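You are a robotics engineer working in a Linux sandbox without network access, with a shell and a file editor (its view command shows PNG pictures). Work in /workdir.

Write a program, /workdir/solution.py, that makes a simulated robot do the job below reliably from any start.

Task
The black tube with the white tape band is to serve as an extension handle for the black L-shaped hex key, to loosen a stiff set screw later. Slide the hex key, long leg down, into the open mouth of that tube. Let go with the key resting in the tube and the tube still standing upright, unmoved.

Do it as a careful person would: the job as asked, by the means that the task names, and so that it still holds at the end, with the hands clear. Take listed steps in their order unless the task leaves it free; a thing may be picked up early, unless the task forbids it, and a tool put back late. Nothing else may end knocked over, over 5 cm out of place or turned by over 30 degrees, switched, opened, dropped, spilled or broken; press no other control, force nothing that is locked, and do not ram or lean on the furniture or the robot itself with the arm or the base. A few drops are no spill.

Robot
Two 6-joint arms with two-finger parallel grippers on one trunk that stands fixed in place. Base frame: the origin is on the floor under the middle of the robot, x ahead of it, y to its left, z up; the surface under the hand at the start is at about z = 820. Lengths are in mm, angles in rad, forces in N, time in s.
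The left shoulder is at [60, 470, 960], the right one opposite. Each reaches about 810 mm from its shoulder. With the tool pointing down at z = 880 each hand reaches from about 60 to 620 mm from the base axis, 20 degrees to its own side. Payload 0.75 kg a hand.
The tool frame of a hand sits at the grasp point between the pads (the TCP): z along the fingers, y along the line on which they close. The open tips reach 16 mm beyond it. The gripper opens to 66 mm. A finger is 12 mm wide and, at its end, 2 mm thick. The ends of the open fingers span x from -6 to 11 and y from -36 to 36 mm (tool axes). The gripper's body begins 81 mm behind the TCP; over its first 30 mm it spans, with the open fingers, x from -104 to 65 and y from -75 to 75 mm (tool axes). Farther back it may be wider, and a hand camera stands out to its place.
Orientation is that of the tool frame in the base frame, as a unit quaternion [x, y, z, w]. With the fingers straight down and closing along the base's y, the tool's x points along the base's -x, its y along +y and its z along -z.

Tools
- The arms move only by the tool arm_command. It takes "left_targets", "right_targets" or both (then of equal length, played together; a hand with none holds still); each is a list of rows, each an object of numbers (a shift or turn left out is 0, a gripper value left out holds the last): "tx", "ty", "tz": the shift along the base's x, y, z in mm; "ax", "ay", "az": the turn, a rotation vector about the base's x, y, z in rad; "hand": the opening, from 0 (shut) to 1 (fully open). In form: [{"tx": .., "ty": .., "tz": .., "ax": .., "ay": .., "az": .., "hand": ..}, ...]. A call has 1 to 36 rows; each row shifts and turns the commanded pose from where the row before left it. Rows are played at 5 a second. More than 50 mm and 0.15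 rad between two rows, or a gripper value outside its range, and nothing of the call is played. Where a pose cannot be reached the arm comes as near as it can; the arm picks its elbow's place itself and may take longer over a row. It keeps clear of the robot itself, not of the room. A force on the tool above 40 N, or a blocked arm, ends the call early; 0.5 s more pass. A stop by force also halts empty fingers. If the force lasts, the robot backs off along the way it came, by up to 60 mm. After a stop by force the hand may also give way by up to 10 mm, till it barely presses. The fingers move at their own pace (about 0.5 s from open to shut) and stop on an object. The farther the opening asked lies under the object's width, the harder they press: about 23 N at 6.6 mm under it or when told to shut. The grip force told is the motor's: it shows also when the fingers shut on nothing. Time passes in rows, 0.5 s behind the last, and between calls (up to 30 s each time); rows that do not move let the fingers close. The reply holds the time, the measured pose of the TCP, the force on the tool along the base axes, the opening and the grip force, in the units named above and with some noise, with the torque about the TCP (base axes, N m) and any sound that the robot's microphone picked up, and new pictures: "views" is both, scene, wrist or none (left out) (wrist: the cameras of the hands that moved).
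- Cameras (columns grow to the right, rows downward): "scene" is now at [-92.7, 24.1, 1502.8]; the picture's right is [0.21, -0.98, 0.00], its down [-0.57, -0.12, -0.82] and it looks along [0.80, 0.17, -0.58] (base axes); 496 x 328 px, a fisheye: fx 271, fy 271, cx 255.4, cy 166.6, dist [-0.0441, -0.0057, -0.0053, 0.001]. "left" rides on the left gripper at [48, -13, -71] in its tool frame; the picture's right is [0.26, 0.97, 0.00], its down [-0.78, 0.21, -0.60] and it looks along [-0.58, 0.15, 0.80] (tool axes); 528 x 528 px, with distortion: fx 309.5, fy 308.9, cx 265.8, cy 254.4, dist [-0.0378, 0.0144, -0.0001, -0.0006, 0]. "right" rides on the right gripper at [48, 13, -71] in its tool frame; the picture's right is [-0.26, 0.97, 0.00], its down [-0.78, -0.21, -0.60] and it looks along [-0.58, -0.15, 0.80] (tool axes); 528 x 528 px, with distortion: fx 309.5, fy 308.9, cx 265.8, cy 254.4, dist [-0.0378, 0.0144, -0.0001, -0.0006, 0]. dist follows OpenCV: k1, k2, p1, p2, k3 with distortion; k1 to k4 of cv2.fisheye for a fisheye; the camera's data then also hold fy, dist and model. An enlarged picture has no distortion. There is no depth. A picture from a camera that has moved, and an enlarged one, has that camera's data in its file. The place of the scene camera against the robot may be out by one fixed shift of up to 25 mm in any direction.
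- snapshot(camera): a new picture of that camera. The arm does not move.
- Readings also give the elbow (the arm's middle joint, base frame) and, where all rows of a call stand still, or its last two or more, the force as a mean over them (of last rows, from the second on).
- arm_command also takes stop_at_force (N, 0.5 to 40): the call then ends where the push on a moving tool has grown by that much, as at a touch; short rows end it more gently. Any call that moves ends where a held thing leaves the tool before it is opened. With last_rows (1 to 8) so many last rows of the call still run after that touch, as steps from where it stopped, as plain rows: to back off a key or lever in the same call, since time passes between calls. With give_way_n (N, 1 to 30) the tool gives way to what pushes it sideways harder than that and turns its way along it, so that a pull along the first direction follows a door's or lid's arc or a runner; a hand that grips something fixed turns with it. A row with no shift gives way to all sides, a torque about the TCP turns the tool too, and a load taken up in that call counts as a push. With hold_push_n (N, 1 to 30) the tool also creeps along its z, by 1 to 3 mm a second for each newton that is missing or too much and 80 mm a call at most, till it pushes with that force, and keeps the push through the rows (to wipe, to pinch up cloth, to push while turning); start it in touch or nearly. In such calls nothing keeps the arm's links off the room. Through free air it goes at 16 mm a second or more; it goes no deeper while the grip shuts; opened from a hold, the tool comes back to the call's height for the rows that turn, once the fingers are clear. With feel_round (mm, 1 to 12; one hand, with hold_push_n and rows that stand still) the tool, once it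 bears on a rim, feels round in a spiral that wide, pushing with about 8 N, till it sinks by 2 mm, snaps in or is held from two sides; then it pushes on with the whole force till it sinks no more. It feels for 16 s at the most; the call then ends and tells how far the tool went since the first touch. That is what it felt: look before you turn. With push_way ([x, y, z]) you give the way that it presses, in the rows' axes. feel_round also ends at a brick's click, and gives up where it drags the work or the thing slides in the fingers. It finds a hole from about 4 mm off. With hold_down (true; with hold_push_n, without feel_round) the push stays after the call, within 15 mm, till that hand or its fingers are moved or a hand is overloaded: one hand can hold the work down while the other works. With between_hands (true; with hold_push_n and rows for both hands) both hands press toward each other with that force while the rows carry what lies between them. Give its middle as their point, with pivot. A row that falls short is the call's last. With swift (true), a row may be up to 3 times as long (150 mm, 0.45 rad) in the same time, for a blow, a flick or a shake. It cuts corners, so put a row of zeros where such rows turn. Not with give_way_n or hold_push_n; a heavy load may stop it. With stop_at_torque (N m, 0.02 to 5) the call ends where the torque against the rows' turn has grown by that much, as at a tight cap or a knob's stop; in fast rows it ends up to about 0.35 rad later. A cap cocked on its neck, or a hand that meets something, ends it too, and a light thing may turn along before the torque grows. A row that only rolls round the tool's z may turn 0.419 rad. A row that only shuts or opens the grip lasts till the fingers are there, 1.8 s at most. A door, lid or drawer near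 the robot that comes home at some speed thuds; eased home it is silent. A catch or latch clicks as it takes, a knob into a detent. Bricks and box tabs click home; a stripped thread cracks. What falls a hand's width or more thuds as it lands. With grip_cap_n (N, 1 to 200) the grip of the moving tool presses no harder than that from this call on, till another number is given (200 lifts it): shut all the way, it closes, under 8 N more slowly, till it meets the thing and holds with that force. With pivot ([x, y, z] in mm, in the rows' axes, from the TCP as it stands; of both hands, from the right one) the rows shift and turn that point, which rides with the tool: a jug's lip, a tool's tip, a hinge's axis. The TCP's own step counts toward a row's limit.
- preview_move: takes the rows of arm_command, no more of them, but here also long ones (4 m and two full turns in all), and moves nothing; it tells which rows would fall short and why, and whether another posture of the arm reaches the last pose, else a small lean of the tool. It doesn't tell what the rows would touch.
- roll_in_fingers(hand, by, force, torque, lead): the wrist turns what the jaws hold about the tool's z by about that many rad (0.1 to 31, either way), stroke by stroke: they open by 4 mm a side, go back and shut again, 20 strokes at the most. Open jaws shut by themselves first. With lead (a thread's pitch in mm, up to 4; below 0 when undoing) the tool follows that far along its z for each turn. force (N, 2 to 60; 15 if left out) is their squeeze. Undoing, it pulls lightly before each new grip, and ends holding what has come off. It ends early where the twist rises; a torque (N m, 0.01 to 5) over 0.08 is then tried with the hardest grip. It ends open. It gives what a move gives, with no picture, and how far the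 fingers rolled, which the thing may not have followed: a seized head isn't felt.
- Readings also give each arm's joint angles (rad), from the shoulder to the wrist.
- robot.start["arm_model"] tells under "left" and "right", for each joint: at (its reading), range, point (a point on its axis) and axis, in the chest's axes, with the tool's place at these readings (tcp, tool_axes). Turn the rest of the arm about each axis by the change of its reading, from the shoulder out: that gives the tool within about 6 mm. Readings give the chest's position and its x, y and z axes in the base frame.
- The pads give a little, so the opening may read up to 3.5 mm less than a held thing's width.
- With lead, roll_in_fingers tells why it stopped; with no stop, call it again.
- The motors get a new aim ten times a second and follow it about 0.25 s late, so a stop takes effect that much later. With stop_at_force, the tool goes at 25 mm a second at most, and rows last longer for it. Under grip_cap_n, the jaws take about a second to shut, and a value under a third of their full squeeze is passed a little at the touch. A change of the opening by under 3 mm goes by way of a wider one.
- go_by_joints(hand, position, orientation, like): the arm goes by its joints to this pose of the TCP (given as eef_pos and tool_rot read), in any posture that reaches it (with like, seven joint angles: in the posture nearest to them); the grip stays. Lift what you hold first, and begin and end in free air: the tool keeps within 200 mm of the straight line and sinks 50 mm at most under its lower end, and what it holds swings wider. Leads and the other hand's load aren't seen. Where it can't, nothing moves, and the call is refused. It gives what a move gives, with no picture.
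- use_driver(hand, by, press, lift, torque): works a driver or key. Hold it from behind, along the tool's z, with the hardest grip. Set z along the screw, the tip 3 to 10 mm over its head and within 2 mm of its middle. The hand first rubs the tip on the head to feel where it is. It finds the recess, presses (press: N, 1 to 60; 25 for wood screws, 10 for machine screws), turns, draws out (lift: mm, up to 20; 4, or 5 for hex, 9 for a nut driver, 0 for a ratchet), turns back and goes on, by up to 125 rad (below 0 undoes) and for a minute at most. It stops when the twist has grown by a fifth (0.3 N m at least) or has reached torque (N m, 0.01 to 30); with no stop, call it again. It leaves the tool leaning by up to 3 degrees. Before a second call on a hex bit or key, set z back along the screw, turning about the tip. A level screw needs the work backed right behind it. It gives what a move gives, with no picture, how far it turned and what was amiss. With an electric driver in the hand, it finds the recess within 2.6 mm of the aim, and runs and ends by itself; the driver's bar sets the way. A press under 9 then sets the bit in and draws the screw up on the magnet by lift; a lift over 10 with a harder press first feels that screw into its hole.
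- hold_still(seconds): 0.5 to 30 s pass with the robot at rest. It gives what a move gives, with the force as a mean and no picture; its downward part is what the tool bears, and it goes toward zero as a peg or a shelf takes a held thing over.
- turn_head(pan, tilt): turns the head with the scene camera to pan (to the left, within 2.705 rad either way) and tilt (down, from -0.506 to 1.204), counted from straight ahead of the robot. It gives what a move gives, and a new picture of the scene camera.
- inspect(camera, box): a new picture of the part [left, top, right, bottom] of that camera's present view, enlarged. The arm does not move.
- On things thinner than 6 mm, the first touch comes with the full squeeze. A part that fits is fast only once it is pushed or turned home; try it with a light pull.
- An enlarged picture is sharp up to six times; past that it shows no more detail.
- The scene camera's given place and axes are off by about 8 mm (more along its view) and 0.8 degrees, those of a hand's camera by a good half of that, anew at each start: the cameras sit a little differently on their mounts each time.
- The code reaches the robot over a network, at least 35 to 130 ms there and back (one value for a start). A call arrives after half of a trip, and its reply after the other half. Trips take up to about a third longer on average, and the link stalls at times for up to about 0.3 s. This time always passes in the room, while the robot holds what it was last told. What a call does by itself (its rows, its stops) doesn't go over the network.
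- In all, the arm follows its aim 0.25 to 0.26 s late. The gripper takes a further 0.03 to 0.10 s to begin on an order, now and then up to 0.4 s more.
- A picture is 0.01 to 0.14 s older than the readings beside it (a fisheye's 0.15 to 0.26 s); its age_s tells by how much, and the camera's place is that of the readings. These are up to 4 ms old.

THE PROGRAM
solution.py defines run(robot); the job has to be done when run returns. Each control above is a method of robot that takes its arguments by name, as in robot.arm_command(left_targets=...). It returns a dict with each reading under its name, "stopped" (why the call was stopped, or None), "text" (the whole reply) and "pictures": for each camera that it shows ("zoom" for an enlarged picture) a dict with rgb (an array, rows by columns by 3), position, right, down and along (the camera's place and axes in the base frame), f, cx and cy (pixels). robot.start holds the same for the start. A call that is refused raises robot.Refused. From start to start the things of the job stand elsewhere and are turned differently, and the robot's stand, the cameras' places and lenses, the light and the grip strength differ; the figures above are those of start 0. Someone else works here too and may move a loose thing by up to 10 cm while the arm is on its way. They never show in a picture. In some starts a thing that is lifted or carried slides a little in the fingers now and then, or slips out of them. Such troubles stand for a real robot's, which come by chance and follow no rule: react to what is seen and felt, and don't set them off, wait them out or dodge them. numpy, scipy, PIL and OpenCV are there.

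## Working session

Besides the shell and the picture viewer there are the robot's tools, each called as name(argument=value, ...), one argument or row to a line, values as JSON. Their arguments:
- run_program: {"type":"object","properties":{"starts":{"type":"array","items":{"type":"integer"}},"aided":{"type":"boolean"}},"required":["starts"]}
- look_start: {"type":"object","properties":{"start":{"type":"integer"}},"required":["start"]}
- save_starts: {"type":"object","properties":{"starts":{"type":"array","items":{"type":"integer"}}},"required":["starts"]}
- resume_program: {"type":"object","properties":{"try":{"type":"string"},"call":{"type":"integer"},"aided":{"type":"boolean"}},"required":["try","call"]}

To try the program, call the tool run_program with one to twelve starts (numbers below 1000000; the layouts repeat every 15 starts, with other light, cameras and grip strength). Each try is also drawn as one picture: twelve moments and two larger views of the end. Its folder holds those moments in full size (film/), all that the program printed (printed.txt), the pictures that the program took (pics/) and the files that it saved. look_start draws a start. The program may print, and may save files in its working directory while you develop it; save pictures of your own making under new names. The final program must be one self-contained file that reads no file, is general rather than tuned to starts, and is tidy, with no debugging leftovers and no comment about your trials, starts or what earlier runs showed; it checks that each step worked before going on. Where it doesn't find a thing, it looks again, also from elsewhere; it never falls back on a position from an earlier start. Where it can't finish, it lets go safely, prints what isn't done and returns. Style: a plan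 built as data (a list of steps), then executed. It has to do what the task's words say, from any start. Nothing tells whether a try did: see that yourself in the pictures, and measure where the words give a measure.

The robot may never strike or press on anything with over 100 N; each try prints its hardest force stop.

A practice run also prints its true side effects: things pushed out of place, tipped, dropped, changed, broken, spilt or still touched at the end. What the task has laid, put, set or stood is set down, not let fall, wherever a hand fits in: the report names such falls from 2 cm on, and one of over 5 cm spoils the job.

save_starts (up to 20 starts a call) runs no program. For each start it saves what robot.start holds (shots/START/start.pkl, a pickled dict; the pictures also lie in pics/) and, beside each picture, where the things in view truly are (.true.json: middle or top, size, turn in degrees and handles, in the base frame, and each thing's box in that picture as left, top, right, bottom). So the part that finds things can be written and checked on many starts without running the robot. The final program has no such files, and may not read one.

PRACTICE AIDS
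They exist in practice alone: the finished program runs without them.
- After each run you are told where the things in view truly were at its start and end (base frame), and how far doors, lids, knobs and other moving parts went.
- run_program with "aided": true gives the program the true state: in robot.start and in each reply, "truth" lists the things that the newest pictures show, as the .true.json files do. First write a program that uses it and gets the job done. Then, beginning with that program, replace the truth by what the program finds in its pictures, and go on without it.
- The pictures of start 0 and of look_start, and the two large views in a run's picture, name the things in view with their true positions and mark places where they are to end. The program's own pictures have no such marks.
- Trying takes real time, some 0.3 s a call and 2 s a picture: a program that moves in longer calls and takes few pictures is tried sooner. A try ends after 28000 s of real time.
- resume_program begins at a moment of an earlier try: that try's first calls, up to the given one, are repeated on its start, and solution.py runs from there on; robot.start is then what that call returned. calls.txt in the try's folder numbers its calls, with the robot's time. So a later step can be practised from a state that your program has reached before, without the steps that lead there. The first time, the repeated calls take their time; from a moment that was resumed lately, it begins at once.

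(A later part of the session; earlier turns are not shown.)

```bash
cd /workdir && cat src/4_plan.py; cat runs/032_start74/printed.txt; cat runs/032_start81/printed.txt; ls runs/032_start81/pics
```

```text
# ---------------------------------------------------------------- planning

Grasp = namedtuple("Grasp", "arm hold final")
Station = namedtuple("Station", "height back aside", defaults=(0.0, 0.0))
Detour = namedtuple("Detour", "width rise share")  # how far aside, how much of that upward, what share of the margin

WORK_AREA = np.array([[310, -280], [520, 370]])
FURNITURE = np.array([
    [[590, 230, 0], [700, 405, 2000]],     # post behind the bench
    [[690, -900, 0], [1500, 900, 2000]],   # machine
    [[470, -900, 0], [700, -370, 1200]],   # fixtures on the right
    [[250, 560, 0], [700, 900, 960]],      # fixtures on the left
    [[-500, -600, 0], [110, 600, 960]],    # the robot's trunk
    [[-500, -150, 0], [40, 150, 2000]],    # its head
])
HAND_BODY = np.vstack(HAND_PARTS)
OPENING_TO_GRASP, OPENING_TO_RELEASE, CARRY_HEIGHT = 18.0, 28.0, 35.0
SIGHTINGS = [Station(35, 70, 47), Station(60, 90, 30), Station(20, 60, 60)]
ABOVE_MOUTH, ON_RIM = Station(LONG_LEG + 22), Station(2.5)
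DESCENT = [Station(66), Station(24)]
STRAIGHT, NEARLY_STRAIGHT = [Detour(0, 0, 1)], [Detour(60, 0.3, 1)]
ANY_WAY = [Detour(170, 0.1, 1), Detour(170, 1, 1), Detour(170, 1, 0.6)]


def parking(arm):
    return pose([260, -450 * arm.chain.side, 1070], np.pi * Y)


def travel(start, end):
    """How much the arm moves between two postures."""
    return np.abs(end - start) @ [5, 4, 3, 1, 2, 1]


def raised(matrix, height):
    return pose(height * Z) @ matrix


def backed(tool, distance):
    return tool @ pose(-np.multiply.outer(distance, Z))


def hold_for(key, spot, along, lean=0.0):
    """The lying key's pose in the tool frame when taken at a spot, the tool's x along the given way."""
    along = unit(key[:3, :3] @ along * [1, 1, 0])
    under, lowest = place(key, spot[None])[0] - KEY_RADIUS * Z, FINGERTIP - 5 * np.sign(lean) * X
    return inv(frame(under, [along, np.cross(along, Z), -Z]) @ spin(Y, lean) @ pose(-lowest)) @ key


def level(hold):
    """The turn with which a key in this hold lies flat under the downward hand, its long leg along x."""
    return spin(X, np.pi * (hold[2, 2] > 0))


def end_hold(key):
    """The hold by the short leg's end, which leaves the rest of that leg free to lie on the rim."""
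    return hold_for(key, (SHORT_LEG - 4) * Y, -Y)


def hanging(tube, heading, height=0.0):
    """The key's pose with the long leg down the tube's axis and the short leg this high over the rim."""
    short = ring(1, 0, heading)
    return frame(tube[:3, 3] + (TUBE_HEIGHT + KEY_RADIUS + height) * Z, [-Z, short, np.cross(short, Z)])


def rests_in(tube, key):
    """Whether the key's long leg is in the bore and its short leg on the rim."""
    corner, tip = place(inv(tube) @ key, np.outer([0, LONG_LEG], X))
    return max(norm(corner[:2]), norm(tip[:2])) < BORE_RADIUS + 4 and abs(corner[2] - TUBE_HEIGHT - KEY_RADIUS) < 6


def tool_at(station, tube, heading, hold):
    """The tool's pose that hangs the held key at a station near the tube's mouth."""
    away = pose([0, -station.aside, -station.back * np.sign(hold[2, 2])])
    return hanging(tube, heading, station.height) @ away @ inv(hold)


class Planner:
    """Chooses grasps and ways that keep the hand off the tube and the furniture."""

    def __init__(self, arms, tube, head_position, key_on_rim=False):
        self.arms, self.tube, self.head_position = arms, tube, head_position
        top = (SHORT_LEG + 5, TUBE_HEIGHT + 8) if key_on_rim else (NECK_RADIUS, TUBE_HEIGHT)
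        self.cylinders = [top, (TUBE_RADIUS + 1, NECK_START)]

    def tube_gap(self, points):
        if self.tube is None:
            return points[..., 2] - BENCH - TUBE_HEIGHT
        local = points - self.tube[:3, 3]
        out, up = norm(local[..., :2], axis=-1), local[..., 2]
        gaps = [np.hypot((out - radius).clip(0), (up - height).clip(0)) for radius, height in self.cylinders]
        return np.minimum(*gaps)

    def clearance(self, arm, postures, opening, hold=None, fingers_touch=False):
        """For each posture, the least gap between the arm, with what it holds, and the surroundings."""
        forearm, tool = arm.chain.frames(np.nan_to_num(postures))
        tips = [finger_body(opening, side, 90) for side in (1, -1)]
        tips += [] if hold is None else [place(hold, np.vstack([KEY_SPINE[::3], LONG_LEG * X]))]
        body = np.concatenate([place(tool, HAND_BODY), place(forearm, FOREARM)], -2)
        points = np.concatenate([body, place(tool, np.vstack(tips))], -2)
        idle = parking(self.arms[arm is self.arms[0]])[:3, 3] + [[-300, -80, -20], [110, 80, 400]]
        gaps = [self.tube_gap(points), (body if fingers_touch else points)[..., 2] - BENCH]
        gaps += [norm(points - points.clip(*box), axis=-1) for box in [*FURNITURE, idle]]
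        return np.min([gap.min(-1) for gap in gaps], 0)

    def route(self, arm, goals, hold=None, margin=30.0, detours=ANY_WAY):
        """Postures from where the arm is through the tool poses."""
        path = arm.posture[None]
        for goal in goals:
            path = np.vstack([path, self.passage(arm, path[-1], arm.chain.solve(goal), hold, margin, detours)])
        return path[1:]

    def first_route(self, arm, choices, hold):
        """The route through the first of several lists of tool poses that has one, without a detour if possible."""
        choices = list(islice(choices, 30))
        for detours, count in [(STRAIGHT, 30), (NEARLY_STRAIGHT, 8), (ANY_WAY, 3)]:
            for goals in choices[:count]:
                with suppress(Setback):
                    return self.route(arm, goals, hold, detours=detours)
        return None

    def passage(self, arm, start, end, hold, margin, detours):
        """A short clear way between two postures; a held key stays over the bench, and low if it can."""
        if arm.chain.slack(end) < 0:
            raise Setback("a pose is out of reach")
        load = np.zeros((1, 3)) if hold is None else np.vstack([HAND_BODY, FINGERTIP, place(hold, KEY_SPINE)])
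        ends = arm.chain.foot(np.array([start, end]), load)
        gaps = self.clearance(arm, [start, end], arm.opening, hold)
        bounds = np.vstack([WORK_AREA + [[30, 0], [-30, 0]], ends[:, :2]])
        rng = np.random.default_rng(0)
        for detour in detours:
            for spread in np.arange(0, detour.width + 1, 1.5):
                via = ends[0] + np.sort(rng.uniform(-0.2, 1.2, (2, 1)), 0).clip(0, 1) * (ends[1] - ends[0])
                via += spread * (rng.normal(0, 0.5, (2, 3)) + 0.7 * Z) * [1, 1, 1 if hold is None else detour.rise]
                if hold is not None:
                    via[:, :2] = via[:, :2].clip(bounds.min(0), bounds.max(0))
                path = arm.chain.sweep(start, end, via, load)
                travelled = norm(arm.chain.foot(path, load)[:, None] - ends, axis=-1)
                needed = np.minimum(detour.share * margin, (gaps - 3 + 0.2 * travelled).min(1))
                if (arm.chain.slack(path) > min(arm.chain.slack(start), 0) - 0.02
                        and np.abs(np.diff(path, axis=0)).max() < 0.35
                        and (self.clearance(arm, path, arm.opening, hold) > needed).all()):
                    return path
        raise Setback("no clear way was found")

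    def sight_gap(self, tool):
        """How far the hand's body keeps from the head's lines of sight to the mouth and the key above it."""
        lines = unit(self.tube[:3, 3] + np.outer(TUBE_HEIGHT + np.arange(0, 110, 20), Z) - self.head_position)
        return norm(np.cross(place(tool, HAND_BODY)[:, None] - self.head_position, lines), axis=-1).min()

    def entry(self, arm, hold, sighting=SIGHTINGS[0], spare=0.07):
        """The short leg's heading with which this arm best lowers the key into the tube, or None."""
        stations = [sighting, sighting._replace(height=ABOVE_MOUTH.height), ABOVE_MOUTH, ON_RIM]
        from_head = unit((self.tube[:3, 3] - self.head_position)[:2])
        costs = {}
        for heading in np.arange(0, 2 * np.pi, 0.12):
            tools = [tool_at(station, self.tube, heading, hold) for station in stations]
            postures = arm.chain.solve(np.array(tools + [backed(tools[-1], 60)]))
            slack, swing = arm.chain.slack(postures), np.ptp(postures, axis=0)
            if slack < spare or swing.max() > 1.5:
                continue
            gaps = self.clearance(arm, postures, OPENING_TO_RELEASE)
            if gaps[3] > 3 and np.delete(gaps, 3).min() > 25:
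                side_view = abs(ring(1, 0, heading)[:2] @ from_head)
                outside = norm(tools[0][:2, 3] - tools[0][:2, 3].clip(*WORK_AREA))
                costs[heading] = (outside / 150 + 0.4 * swing.sum() + 0.05 * norm(postures[0] - arm.posture)
                                  - 3 * min(slack, 0.3) - min(np.delete(gaps, 3).min(), 50) / 100
                                  - 1.5 * min(side_view, 0.8) - min(self.sight_gap(tools[2]), 30) / 30)
        return min(costs, key=costs.get, default=None)

    def finishers(self, hold):
        return [arm for arm in self.arms if self.entry(arm, hold, spare=0.1) is not None]

    def grasp_margin(self, arm, tools):
        """For each tool pose on the bench, by how many mm it and the way down are clear and within reach."""
        postures = arm.chain.solve(backed(tools.reshape(-1, 1, 4, 4), np.array([0, 30, 60])))
        margins = np.where(np.ptp(postures, axis=1).max(1) < 1, 250 * arm.chain.slack(postures, (1, 2)), -1)
        near = margins > 0
        if near.any():
            gaps = self.clearance(arm, postures[near], OPENING_TO_GRASP, fingers_touch=True)
            margins[near] = np.minimum(margins[near], gaps.min(1))
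        return margins.reshape(tools.shape[:-2])

    def grasp(self, key, busy, attempt):
        """The end hold if an arm can take it, else a hold by which to shift the key first; later attempts vary it."""
        hold = end_hold(key)
        finishers = self.finishers(hold)
        if not finishers:
            raise Setback("no arm reaches the tube's mouth")
        margins = {arm: self.grasp_margin(arm, key @ inv(hold)) + 6 * (arm is busy) for arm in finishers}
        if max(margins.values()) > 24 and attempt % 4:
            return Grasp(max(margins, key=margins.get), hold, True)
        spots = [(s * X, X) for s in (16, 32, 48, 64, 78, 88)] + [(s * Y, Y) for s in (20, 29)]
        choices = list(product(spots, (1, -1), np.linspace(-0.8, 0.8, 9).round(1)))
        holds = np.array([hold_for(key, spot, side * along, lean) for (spot, along), side, lean in choices])
        drawbacks = np.array([25 * abs(lean) + 0.1 * norm(spot - 35 * X) for (spot, _), _, lean in choices])
        drawbacks += np.random.default_rng(attempt).normal(0, 8, len(choices)) * (attempt > 2)
        options = []
        for arm in self.arms:
            for hold, margin, drawback in zip(holds, self.grasp_margin(arm, key @ inv(holds)), drawbacks):
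                if margin > 6:
                    options.append((min(margin, 45) - drawback + 6 * (arm is busy), Grasp(arm, hold, False)))
        for takers, (_, grasp) in product((finishers, []), sorted(options, key=lambda option: -option[0])[:12]):
            if self.resting_places(grasp.arm, key @ inv(grasp.hold), grasp.hold, takers):
                return grasp
        raise Setback("the key cannot be taken where it lies")

    def resting_places(self, arm, tool, hold, finishers):
        """Poses in which the arm can lay the held key, nearest first; any finishers given can take it there."""
        spots = grid(*(np.arange(low + 40, high - 39, 40) for low, high in WORK_AREA.T), [BENCH + KEY_RADIUS])
        flat = level(hold) @ pose([-40, -10, 0])
        keys = (pose(spots)[:, None] @ spin(Z, np.arange(16) * np.pi / 8) @ flat).reshape(-1, 4, 4)
        off_tube = self.tube_gap(place(keys, KEY_SPINE)).min(1) > 70
        keys = keys[off_tube & (self.grasp_margin(arm, keys @ inv(hold)) > 25)]
        if not len(keys):
            return []
        costs = travel(arm.chain.solve(tool), arm.chain.solve(keys @ inv(hold)))
        if finishers:
            tools = keys @ inv(end_hold(flat))
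            costs += np.min([np.where(self.grasp_margin(other, tools) > 42, 4 * (other is not arm), np.inf)
                             for other in finishers], 0)
        return [keys[best] for best in np.argsort(costs) if np.isfinite(costs[best])]

    def way_to_rest(self, arm, holds):
        """A route to just above a resting place, and the first of the holds for which there is one."""
        for hold in holds:
            finishers = self.finishers(end_hold(level(hold)))
            keys = [key for takers in (finishers, []) for key in self.resting_places(arm, arm.tool, hold, takers)]
            path = self.first_route(arm, ([raised(key, CARRY_HEIGHT) @ inv(hold)] for key in keys), hold)
            if path is not None:
                return path, hold
        raise Setback("no place was found to lay the key down")

    def upendings(self, arm, hold, goal):
        """Pairs of tool poses, best first, between which the key tips upright: low, at mid-bench, off the tube."""
        middle, chain, end = WORK_AREA[:, 0].mean(), arm.chain, arm.chain.solve(goal)
        spots = grid(middle + np.arange(-60, 61, 30), np.arange(*WORK_AREA[:, 1], 30), [BENCH + CARRY_HEIGHT])
        keys = (pose(spots)[:, None] @ spin(Z, np.arange(24) * np.pi / 12)).reshape(-1, 4, 4)
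        flat = chain.solve(keys @ spin(Y, np.pi * (hold[2, 2] > 0)) @ inv(hold))
        upright = chain.solve(raised(keys, LONG_LEG) @ spin(Y, np.pi / 2) @ inv(hold))
        flat[:, 5] = np.unwrap([upright[:, 5], flat[:, 5]], axis=0)[1].clip(*chain.limits[:, 5] + [0.1, -0.1])
        costs = (travel(arm.posture, flat) + 1.5 * travel(flat, upright) + travel(upright, end)
                 + np.abs(keys[:, 0, 3] - middle) / 25 + (150 - self.tube_gap(keys[:, :3, 3])).clip(0) / 12)
        for pair in np.stack([flat, upright], 1)[np.argsort(costs)]:
            if (chain.slack(pair) > 0.07 and np.abs(pair[1] - end).max() < 1.4
                    and self.clearance(arm, pair, arm.opening).min() > 30):
                yield chain.tool(pair)
Setback at 'free the hands': no clear way was found.
Setback at 'free the hands': no clear way was found.
Setback at 'free the hands': no clear way was found.
Setback at 'free the hands': no clear way was found.
Setback at 'free the hands': no clear way was found.
Not done: the key is not known to rest in the tube; gave up at 'free the hands'.
Setback at 'hover over the key': the tube is not where it stood.
Setback at 'hover over the key': the tube is not where it stood.
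Setback at 'hover over the key': the tube is not where it stood.
Setback at 'hover over the key': the tube is not where it stood.
Setback at 'hover over the key': the tube is not where it stood.
Not done: the key is not known to rest in the tube; gave up at 'hover over the key'.
000_left.json
000_left.png
000_right.json
000_right.png
000_scene.json
000_scene.png
001_scene.json
001_scene.png
007_zoom.json
007_zoom.png
008_zoom.json
008_zoom.png
011_right.json
011_right.png
012_zoom.json
012_zoom.png
013_zoom.json
013_zoom.png
016_zoom.json
016_zoom.png
017_zoom.json
017_zoom.png
020_right.json
020_right.png
021_zoom.json
021_zoom.png
022_zoom.json
022_zoom.png
025_zoom.json
025_zoom.png
026_zoom.json
026_zoom.png
029_right.json
029_right.png
030_zoom.json
030_zoom.png
031_zoom.json
031_zoom.png
034_zoom.json
034_zoom.png
035_zoom.json
035_zoom.png
038_right.json
038_right.png
039_zoom.json
039_zoom.png
040_zoom.json
040_zoom.png
043_zoom.json
043_zoom.png
044_zoom.json
044_zoom.png
047_right.json
047_right.png
048_zoom.json
048_zoom.png
049_zoom.json
049_zoom.png
```

```bash
cd /workdir && cat src/1_geometry.py src/2_vision.py
```

```text
"""Slides the hex key, long leg down, into the upright tube with the white tape band.

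The key is taken from above by the end of its short leg, turned until its long leg hangs
straight down, steered into the tube by the head's and the hand's camera and let go on the rim.
Lengths are in mm, angles in rad; a pose is a 4 x 4 matrix.
"""
import copy
from collections import Counter, namedtuple
from contextlib import suppress
from itertools import islice, product

import cv2
import numpy as np
from numpy.linalg import inv, norm
from scipy.ndimage import gaussian_filter1d, map_coordinates
from scipy.spatial.transform import Rotation

BENCH = 820.0
TUBE_HEIGHT, TUBE_RADIUS, NECK_START, NECK_RADIUS, BORE_RADIUS = 152.0, 16.7, 130.0, 14.1, 12.8
BAND = (91.0, 110.3)
LONG_LEG, SHORT_LEG, BEND, KEY_RADIUS = 92.1, 33.0, 8.0, 2.5
FINGERTIP = np.array([3.0, 0.0, 16.5])
FULL_OPENING = 66.0
X, Y, Z = np.eye(3)
PINCH = FINGERTIP - KEY_RADIUS * Z


class Setback(Exception):
    """A step found that it did not work."""


# ---------------------------------------------------------------- geometry

def unit(v):
    return v / np.maximum(norm(v, axis=-1, keepdims=True), 1e-9)


def pose(position=(0, 0, 0), turn=(0, 0, 0)):
    """Pose, or array of poses, from a position and a rotation vector."""
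    position, turn = np.broadcast_arrays(np.asarray(position, float), np.asarray(turn, float))
    matrix = np.zeros(turn.shape[:-1] + (4, 4))
    rotations = Rotation.from_rotvec(turn.reshape(-1, 3).copy()).as_matrix()
    matrix[..., :3, :3] = rotations.reshape(turn.shape + (3,))
    matrix[..., :3, 3] = position
    matrix[..., 3, 3] = 1
    return matrix


def spin(axis, angle):
    return pose(turn=np.multiply.outer(angle, axis))


def frame(position, axes):
    matrix = pose(position)
    matrix[:3, :3] = Rotation.from_matrix(np.transpose(axes)).as_matrix()
    return matrix


def nudged(matrix, change, pivot):
    """A pose turned about a pivot and shifted; the change holds the shift, then the rotation vector."""
    return pose(pivot + change[..., :3], change[..., 3:]) @ pose(-pivot) @ matrix


def place(matrix, points):
    """Points given in a frame (or in each of several frames), in the outer frame."""
    return points @ np.swapaxes(matrix[..., :3, :3], -1, -2) + matrix[..., None, :3, 3]


def difference(a, b):
    """Shift and rotation vector, along the outer axes, that lead from pose a to pose b."""
    return b[:3, 3] - a[:3, 3], Rotation.from_matrix(b[:3, :3] @ a[:3, :3].T).as_rotvec()


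def between(a, b, step=10.0, turn_step=0.1):
    """Poses along the straight way from a (left out) to b."""
    shift, turn = difference(a, b)
    count = int(max(norm(shift) / step, norm(turn) / turn_step)) + 1
    share = np.arange(1, count + 1)[:, None] / count
    return nudged(a, share * np.r_[shift, turn], a[:3, 3])


def grid(*axes):
    return np.stack(np.meshgrid(*axes, indexing="ij"), -1).reshape(-1, len(axes))


class Chain:
    """Kinematics of one arm, elbow up and wrist bent one way."""

    JOINTS = [0, 1, 3, 4, 5, 6]
    WRIST_BEND = (0.22, 1.9)
    LEAST_ELBOW_BEND = 0.2

    def __init__(self, start, hand):
        model = start["arm_model"][hand]
        points, angles = np.array(model["point"]), model["at"]
        self.side = np.sign(model["axis"][0][2])
        self.shoulder = points[1] + np.round(start["chest position"])
        upper = spin(Z, -self.side * angles[0])[:3, :3] @ (points[3] - points[1])
        self.kink = np.arctan2(upper[0], upper[2]) - angles[1]
        self.links = norm(upper), norm(points[5] - points[3]), norm(model["tcp"] - points[5])
        self.limits = np.array(model["range"])[self.JOINTS].T
        self.limits[:, 4] = self.WRIST_BEND
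        self.limits[0, 2] = self.kink + self.LEAST_ELBOW_BEND

    def frames(self, q):
        """Poses of forearm (at the elbow) and tool."""
        q = np.moveaxis(q, -1, 0)
        upper, fore, hand = (pose(length * Z) for length in self.links)
        elbow = (pose(self.shoulder) @ spin(Z, self.side * q[0]) @ spin(Y, q[1] + self.kink)
                 @ upper @ spin(Y, q[2] - self.kink))
        wrist = spin(Z, self.side * q[3]) @ spin(Y, q[4]) @ spin(Z, self.side * q[5])
        return elbow, elbow @ fore @ wrist @ hand

    def tool(self, q):
        return self.frames(q)[1]

    def solve(self, tool):
        """Joint angles for one or several tool poses; NaN where the arm is too short."""
        upper, fore, hand = self.links
        wrist = tool[..., :3, 3] - hand * tool[..., :3, 2] - self.shoulder
        cosine = ((wrist ** 2).sum(-1) - upper ** 2 - fore ** 2) / (2 * upper * fore)
        bend = np.arccos(cosine.clip(-1, 1))
        heading = np.arctan2(wrist[..., 1], wrist[..., 0])
        pitch = (np.arctan2(norm(wrist[..., :2], axis=-1), wrist[..., 2])
                 - np.arctan2(fore * np.sin(bend), upper + fore * np.cos(bend)))
        rest = spin(Y, -pitch - bend) @ spin(Z, -heading) @ tool
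        q = np.stack([self.side * heading, pitch - self.kink, bend + self.kink,
                      self.side * np.arctan2(rest[..., 1, 2], rest[..., 0, 2]),
                      np.arccos(rest[..., 2, 2].clip(-1, 1)),
                      self.side * np.arctan2(rest[..., 2, 1], -rest[..., 2, 0])], -1)
        return np.where(cosine[..., None] < 1, q, np.nan)

    def line(self, start, goal, step=10.0):
        """Postures along the straight way between two tool poses, the start left out."""
        path = self.solve(np.concatenate([start[None], between(start, goal, step)]))
        return np.unwrap(path, axis=0)[1:]

    def foot(self, q, load):
        """The point under the tool at the height of the lowest point of a load, given in the tool frame."""
        tool = self.tool(q)
        return tool[..., :3, 3] + (tool[..., 2, :3] @ load.T).min(-1, keepdims=True) * Z

    def sweep(self, start, goal, via, load):
        """Postures that turn the wrist joints evenly while the load's foot runs straight through the via points."""
        corners = np.vstack([self.foot(start, load), *via, self.foot(goal, load)])
        lengths = np.r_[0, np.cumsum(norm(np.diff(corners, axis=0), axis=1) + 1)]
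        share = np.linspace(0, 1, int(max(lengths[-1] / 25, norm(goal - start) / 0.13)) + 3)
        points = np.transpose([np.interp(share * lengths[-1], lengths, axis) for axis in corners.T])
        path = start + share[:, None] * (goal - start)
        for _ in range(5):
            reached = self.foot(path[:, None] + 1e-4 * np.eye(4, 6, -1), load)
            slopes = (reached[:, 1:] - reached[:, :1]) / 1e-4
            pull = slopes @ (points - reached[:, 0])[..., None]
            path[:, :3] += np.linalg.solve(slopes @ slopes.swapaxes(1, 2) + 70 ** 2 * np.eye(3), pull)[..., 0]
        return path[1:]

    def slack(self, q, axis=None):
        """Least distance of the joints from their limits; negative if a posture is out of reach."""
        return np.nan_to_num(np.minimum(q - self.limits[0], self.limits[1] - q), nan=-1).min(axis)


# ---------------------------------------------------------------- pictures

Outline = namedtuple("Outline", "pixels normals used")
Fit = namedtuple("Fit", "mean cov seen hits score")
EDGE_BLEED = 0.3  # pixels by which blur and shadow may shift all of a picture's edges outward or inward


class View:
    """A picture and its camera's pose (x right, y down, z ahead); hidden pixels are NaN."""

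    def __init__(self, eye, picture):
        self.eye = eye
        self.camera = frame(picture["position"], [picture["right"], picture["down"], picture["along"]])
        self.focal = np.array([picture["f"], picture.get("fy", picture["f"])])
        self.centre = np.array([picture["cx"], picture["cy"]])
        self.dist = picture.get("dist")
        self.fisheye = picture.get("model") == "fisheye"
        self.rgb = cv2.GaussianBlur(picture["rgb"].astype(np.float32), (0, 0), 0.7)
        self.grey = self.rgb.max(2)

    def at(self, camera):
        view = copy.copy(self)
        view.camera = camera
        return view

    def showing(self, grey):
        view = copy.copy(self)
        view.grey = grey
        return view

    def within(self, thing):
        """The same view in the frame of a thing with the given pose."""
        return self.at(inv(thing) @ self.camera)

    def without(self, *bodies):
        """The same view with convex bodies, each given by points, hidden."""
        mask = np.zeros(self.grey.shape, np.uint8)
        for body in bodies:
            ahead = body[(body - self.camera[:3, 3]) @ self.camera[:3, 2] > 10]
            if len(ahead):
                cv2.fillConvexPoly(mask, cv2.convexHull(self.project(ahead).round().astype(np.int32)), 1)
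        return self.showing(np.where(cv2.dilate(mask, np.ones((5, 5), np.uint8)), np.nan, self.grey))

    def colourless(self):
        """The same view with all hidden that is coloured, and so neither the grey bench top nor the black key."""
        rgb = cv2.blur(self.rgb, (3, 3))
        return self.showing(np.where(np.ptp(rgb, axis=2) > 0.3 * rgb.max(2) + 10, np.nan, self.grey))

    def dulled(self, point):
        """The same view without the glints on a key at this point: bright streaks as narrow as one of its faces."""
        size = int(4 * self.focal[0] / norm(point - self.camera[:3, 3])) | 1
        disc = cv2.getStructuringElement(cv2.MORPH_ELLIPSE, (size, size))
        return self.showing(cv2.morphologyEx(np.nan_to_num(self.grey, nan=255), cv2.MORPH_OPEN, disc) + 0 * self.grey)

    def project(self, points):
        local = (points - self.camera[:3, 3]) @ self.camera[:3, :3]
        xy, k = local[..., :2] / np.maximum(local[..., 2:], 1.0), self.dist
        r2 = (xy ** 2).sum(-1, keepdims=True) + 1e-12
        if k is not None and self.fisheye:
            t = np.arctan(np.sqrt(r2))
            xy = xy * t * np.polyval([*k[::-1], 1], t ** 2) / np.sqrt(r2)
        elif k is not None:
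            r2 = np.minimum(r2, 2)
            radial = 1 + k[0] * r2 + k[1] * r2 ** 2 + k[4] * r2 ** 3
            xy = xy * (radial + 2 * k[2] * xy[..., 1:] + 2 * k[3] * xy[..., :1]) + r2 * [k[3], k[2]]
        return xy * self.focal + self.centre

    def sample(self, pixels):
        return map_coordinates(self.grey, [pixels[..., 1], pixels[..., 0]], order=1, cval=np.nan)

    def shade(self, points):
        """Logarithm of the brightness at these points in space."""
        return np.log(self.sample(self.project(points)) + 10)


def mean_seen(values, least=1, axis=0):
    """Mean of the values that are not NaN, filled up with zeros to the least count."""
    return np.nansum(values, axis) / np.maximum(np.isfinite(values).sum(axis), least)


def edge_along(view, points, ahead, dark):
    """Outline through the points, heading for those ahead, with the dark side given."""
    pixels = view.project(points)
    normals = unit(view.project(ahead) - pixels)[:, ::-1] * [1, -1]
    normals *= np.sign(((pixels - view.project(dark)) * normals).sum(1, keepdims=True))
    return Outline(pixels, normals, np.ones(len(pixels), bool))


def joined(outlines):
    return Outline(*map(np.concatenate, zip(*outlines)))


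def edge_offsets(view, outline, reach):
    """How far along each normal the picture steps from dark to light, and by how much."""
    span = np.arange(-reach - 2, reach + 2.01, 0.5)
    profile = view.sample(outline.pixels[:, None] + span[:, None] * outline.normals[:, None])
    slope = np.nan_to_num(2 * gaussian_filter1d(profile, 1.2, axis=1, order=1, truncate=3))
    before, here, after, span = slope[:, 3:-5], slope[:, 4:-4], slope[:, 5:-3], span[4:-4]
    peaks = here * ((here >= before) & (here >= after))
    best = np.arange(len(peaks)), np.argmax(peaks * (1 - 0.4 * (span / reach) ** 2), 1)
    curve = np.minimum(before[best] - 2 * here[best] + after[best], -1e-6)
    return span[best[1]] + 0.25 * ((before[best] - after[best]) / curve).clip(-1, 1), peaks[best]


def rough_fit(view, outline, moves):
    """Random search for the mix of moves, in standard deviations, that parts dark from light best."""
    def ranked(tries, gap):
        pixels = outline.pixels + np.tensordot(tries, moves, 1)
        light, dark = (np.log(view.sample(pixels + side * outline.normals) + 10) for side in (gap, -gap))
        worth = np.nansum(((light - dark) / 0.5).clip(-0.3, 1) * outline.used, 1) - 0.7 * (tries ** 2).sum(1)
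        return tries[np.argsort(-worth)]

    rng = np.random.default_rng(0)
    inside = np.isfinite(view.sample(outline.pixels))
    slopes = (moves * outline.normals).sum(2) * inside
    spread = slopes @ slopes.T / max(inside.sum(), 1)
    tries = rng.normal(0, 1.2, (int(np.clip(20 * np.trace(spread), 30, 2000)), 6))
    for gap in (5.0, 3.5, 2.5)[2 * (np.trace(spread) < 20):]:
        best = np.vstack([np.zeros(6), ranked(tries, gap)[:11]])
        steps = rng.multivariate_normal(np.zeros(6), inv(4 * np.eye(6) + spread / (gap - 1) ** 2), 180)
        tries = np.vstack([best, best.repeat(15, 0) + steps])
    return ranked(tries, 2.0)[0]


def fit_outline(outline_of, view_of, cov):
    """The change of pose, of the given covariance, with which the outline in view_of(change) lies on edges."""
    root = np.linalg.cholesky(cov)

    def linearised(x):
        view = view_of(root @ x)
        outline = outline_of(view)
        moved = np.array([outline_of(view_of(root @ (x + step))).pixels for step in 1e-3 * np.eye(6)])
        return view, outline, (moved - outline.pixels) / 1e-3

    x = rough_fit(*linearised(np.zeros(6)))
    for reach in (5, 3, 2):
        view, outline, moves = linearised(x)
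        offsets, strength = edge_offsets(view, outline, reach)
        seen = outline.used & np.isfinite(sum(view.sample(outline.pixels + gap * outline.normals) for gap in (3, -3)))
        found = seen & (strength > 3)
        slopes, misfit = np.c_[(moves * outline.normals).sum(2).T, np.full(len(offsets), EDGE_BLEED)], offsets
        for round_ in range(8):
            scale = max(0.6, reach / (2 + round_))
            weights = 0.5 * found / (1 + (misfit / scale) ** 2) ** 2 / scale ** 2
            inverse = inv(slopes.T @ (slopes * weights[:, None]) + np.eye(7))
            step = inverse @ (slopes.T @ (weights * offsets) - np.r_[x, 0])
            misfit = offsets - slopes @ step
        x, misfit = x + step[:6], misfit + EDGE_BLEED * step[6]
    return Fit(root @ x, root @ inverse[:6, :6] @ root.T, seen.sum(), (found & (np.abs(misfit) < 1.2)).sum(),
               found @ np.exp(-misfit ** 2 / 1.5) - x @ x / 2)


def convincing(fit, least_hits, least_share=0.6):
    return fit.hits >= max(least_hits, least_share * fit.seen)


# ---------------------------------------------------------------- shapes
# Key frame: origin where the legs' axes meet, x to the long leg's tip, y to the short leg's end.
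# Tube frame: origin in the middle of its foot, z up.

def ring(radius, height, angles):
    radius, height, angles = np.broadcast_arrays(radius, height, angles)
    return np.stack([radius * np.cos(angles), radius * np.sin(angles), height], -1)


def key_spine():
    """Points along the key's axis, and the heading from tip to end at each."""
    long, short = np.linspace(LONG_LEG - 3, BEND, 28), np.linspace(BEND, SHORT_LEG - 2, 12)
    bend = np.radians([15, 30, 45, 60, 75])
    points = np.vstack([np.outer(long, X), BEND * (X + Y) - ring(BEND, 0, np.pi / 2 - bend), np.outer(short, Y)])
    return points, ring(1, 0, np.pi - np.r_[0 * long, bend, 0 * short + np.pi / 2])


KEY_SPINE, KEY_HEADING = key_spine()
KEY_SECTION = ring(2.8, 0, np.arange(6) * np.pi / 3)[:, :2]
KEY_LEGS = [grid([-3, LONG_LEG], [-3, 3], [-3, 3]), grid([-3, 3], [-3, SHORT_LEG], [-3, 3])]
AROUND = np.arange(16) * np.pi / 8
TUBE_BODY = np.vstack([ring(*grid([TUBE_RADIUS], np.linspace(0, NECK_START, 4), AROUND).T),
                       ring(NECK_RADIUS, TUBE_HEIGHT, AROUND)])
HAND_PARTS = [
    grid(np.linspace(-36, 36, 5), np.linspace(-75, 75, 9), [-81, -112]),          # finger rail
    grid(np.linspace(-118, -45, 5), np.linspace(-28, 28, 4), [-95, -125, -160]),  # housing
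    grid([36, 52, 68], np.linspace(-28, 28, 4), [-60, -95]),                      # camera
    ring(*grid([50], [-140, -170, -200, -230], AROUND).T),                        # wrist
]
FOREARM = ring(*grid([45], [150, 200, 250, 300], AROUND[::2]).T)


def finger_body(opening, side, length):
    """Corners of the sections through a finger, from its tip back over this length."""
    back, edge, outer = grid(np.linspace(0, length, 7), [-1, 1], [0, 1]).T
    taper = 0.26 * back
    return FINGERTIP + np.c_[edge * (5 + taper), side * (opening / 2 + outer * (1.5 + taper)), -back]


def finger_outline(view, opening):
    inner, outer, far = np.array([8.0, 0, 16.5]), np.array([8.0, 1.46, 16.5]), np.array([-2.1, 0.05, 16.75])
    edges = [(inner, far, 0.1, 0.9, [0, 1, -1]), (far, far + [-7.9, 1.5, -30], 0.05, 0.8, [1, 0.3, 0]),
             (outer, outer + [5.14, 5.29, -20], 0.1, 1.0, [-1, 0, 0])]
    parts = []
    for side, (a, b, first, last, inward) in product((-1, 1), edges):
        points, mirror = a + np.outer(np.linspace(first, last, 14), b - a) + Y * opening / 2, [1, side, 1]
        parts.append(edge_along(view, *(mirror * (points + d) for d in (0, 0.01 * (b - a), inward))))
    return joined(parts)


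def key_outline(view):
    spine = np.vstack([KEY_SPINE, LONG_LEG * X, SHORT_LEG * Y])
    heading = np.vstack([KEY_HEADING, X, Y])
    across = np.stack([np.cross(Z, heading), 0 * heading + Z], 1)
    corners, middles = view.project(spine[:, None] + KEY_SECTION @ across), view.project(spine)
    onward = unit(view.project(spine + heading) - middles)
    parts, count = [], len(KEY_SPINE)
    for side in (1, -1):
        normals = side * onward[:count, ::-1] * [1, -1]
        outermost = np.argmax((corners[:count] * normals[:, None]).sum(2), 1)
        parts.append(Outline(corners[np.arange(count), outermost], normals, np.ones(count, bool)))
    for end in (-2, -1):
        sides = np.roll(corners[end], 1, 0) - corners[end]
        normals = unit(sides)[:, ::-1] * [1, -1]
        normals *= np.sign(((corners[end] - middles[end]) * normals).sum(1, keepdims=True))
        parts += [Outline(corners[end] + share * sides, normals, normals @ onward[end] > 0.6)
                  for share in (0.25, 0.5, 0.75)]
    return joined(parts)


def tube_outline(view):
    eye = view.camera[:3, 3]
    facing, parts = np.arctan2(eye[1], eye[0]), []
    heights = np.r_[np.linspace(12, BAND[0] - 5, 16), np.linspace(136, TUBE_HEIGHT - 2, 8)]
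    radii = np.where(heights < BAND[0], TUBE_RADIUS, NECK_RADIUS)
    for side in (1, -1):
        points = ring(radii, heights, facing + side * np.arccos((radii / norm(eye[:2])).clip(0, 1)))
        parts.append(edge_along(view, points, points + Z, points * Z))
    near = facing + np.radians(np.linspace(-62, 62, 12))
    top = facing + np.radians(np.linspace(-78, 78, 16)) + np.pi * (eye[2] > TUBE_HEIGHT)
    for radius, height, angles, dark in [(NECK_RADIUS, TUBE_HEIGHT, top, -Z), (17.5, 0.5, near, Z),
                                         (16.8, BAND[0], near, -Z), (16.8, BAND[1], near, Z)]:
        points = ring(radius, height, angles)
        parts.append(edge_along(view, points, ring(radius, height, angles + 0.02), points + dark))
    return joined(parts)


# ---------------------------------------------------------------- finding things

def fit_mount(view, opening):
    """The fit of the fingers in a hand camera's picture, and that camera's true pose in the tool frame."""
    def trial(ahead):
        def view_of(change):
            return view.at(view.camera @ pose(change[:3] + ahead * Z, change[3:]))

        fit = fit_outline(lambda seen: finger_outline(seen, opening), view_of,
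                          np.diag([3.5, 3.5, 4, 0.005, 0.005, 0.005]) ** 2)
        return fit, view_of(fit.mean).camera

    return max(map(trial, (0, -8, 8, -16, 16)), key=lambda result: result[0].score)


def key_guesses(view, centre, half, cell=1.5):
    """Likely poses of a key lying within a square on the bench: thin dark lines that form an L."""
    def ahead(image, x, y):
        return np.roll(image, (-round(y / cell), -round(x / cell)), (0, 1))

    def smear(image, x, y):
        return cv2.blur(image, (int(x / cell) | 1, int(y / cell) | 1))

    count = int(1.2 * half / cell)
    ticks = np.arange(-count, count + 1) * cell
    middle = np.r_[centre[:2], BENCH + KEY_RADIUS]
    flat = view.dulled(middle).shade(middle + grid(ticks, ticks, [0])).reshape(len(ticks), -1).T.astype(np.float32)
    bright = np.percentile(np.nan_to_num(flat), 90)
    guesses = []
    for degrees in range(0, 180, 3):
        turned = cv2.getRotationMatrix2D((count, count), degrees, 1)
        image = cv2.warpAffine(flat, turned, flat.shape, borderValue=np.nan)
        sides = [np.fmin(ahead(image, *gap), ahead(image, *-gap)) for gap in 7 * np.eye(2)[::-1]]
        lines = [((side - image) / 0.6).clip(0, 1) * ((side - bright + 0.6) / 0.2).clip(0, 1) for side in sides]
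        long, short = (smear(np.nan_to_num(line, nan=0.3), *size) for line, size in zip(lines, [(80, 1), (1, 22)]))
        on_x, on_y = (smear(np.nan_to_num(line), *size) for line, size in zip(lines, [(8, 1), (1, 8)]))
        for x, y in product((1, -1), repeat=2):
            score = (ahead(long, 50 * x, 0) * (0.4 + 0.6 * ahead(short, 0, 20 * y))
                     - 0.15 * (ahead(on_x, 103 * x, 0) + ahead(on_x, -11 * x, 0))
                     - 0.1 * (ahead(on_y, 0, 43 * y) + ahead(on_y, 0, -11 * y)))
            _, best, _, (column, row) = cv2.minMaxLoc(score)
            guesses.append((best, pose(middle, Z * np.radians(degrees))
                            @ frame([ticks[column], ticks[row], 0], np.diag([x, y, x * y]))))
    distinct = []
    for score, guess in sorted(guesses, key=lambda pair: -pair[0]):
        if score > 0.35 and all(np.abs(place(guess - other, KEY_SPINE)).max() > 15 for other in distinct):
            distinct.append(guess)
    return distinct[:3]


def tube_guesses(view, centre, half, cell=3.0):
    """Likely poses of the tube within a square: a dark upright with a white band."""
    ticks = np.arange(-half, half + 1, cell)
    feet = grid(ticks, ticks, [0]) + np.r_[centre[:2], BENCH]
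    near = unit((view.camera[:3, 3] - feet) * [1, 1, 0])
    aside = np.cross(Z, near)

    def shades(heights, spots):
        return view.shade(np.array([feet + z * Z + a * near + b * aside for z in heights for a, b in spots]))

    face = [(16, 0), (11, 12), (11, -12)]
    band = shades([94, 101, 107], face)
    dark = np.vstack([shades([15, 40, 65, 86, 115], face), shades([135, 148], [(14, 0), (9, 10), (9, -10)])])
    beside = np.vstack([shades([10, 40, 70, 117, 145], [(0, 22), (0, -22)]), shades([-10], [(17, 0)]),
                        shades([TUBE_HEIGHT + 5], [(-16, 0)])])
    white, black = mean_seen(band), mean_seen(dark)
    score = (0.3 * mean_seen(((band - black) / 0.9).clip(-1, 1), len(band))
             + 0.4 * mean_seen(((white - dark) / 0.9).clip(-1, 1), 12)
             + 0.3 * mean_seen(((beside - black) / 0.7).clip(-1, 1), 5))
    guesses = []
    while len(guesses) < 3 and score.max() > 0.6:
        foot = feet[np.argmax(score)]
        guesses.append(pose(foot))
        score[norm(feet - foot, axis=1) < 15] = 0
    return guesses
```

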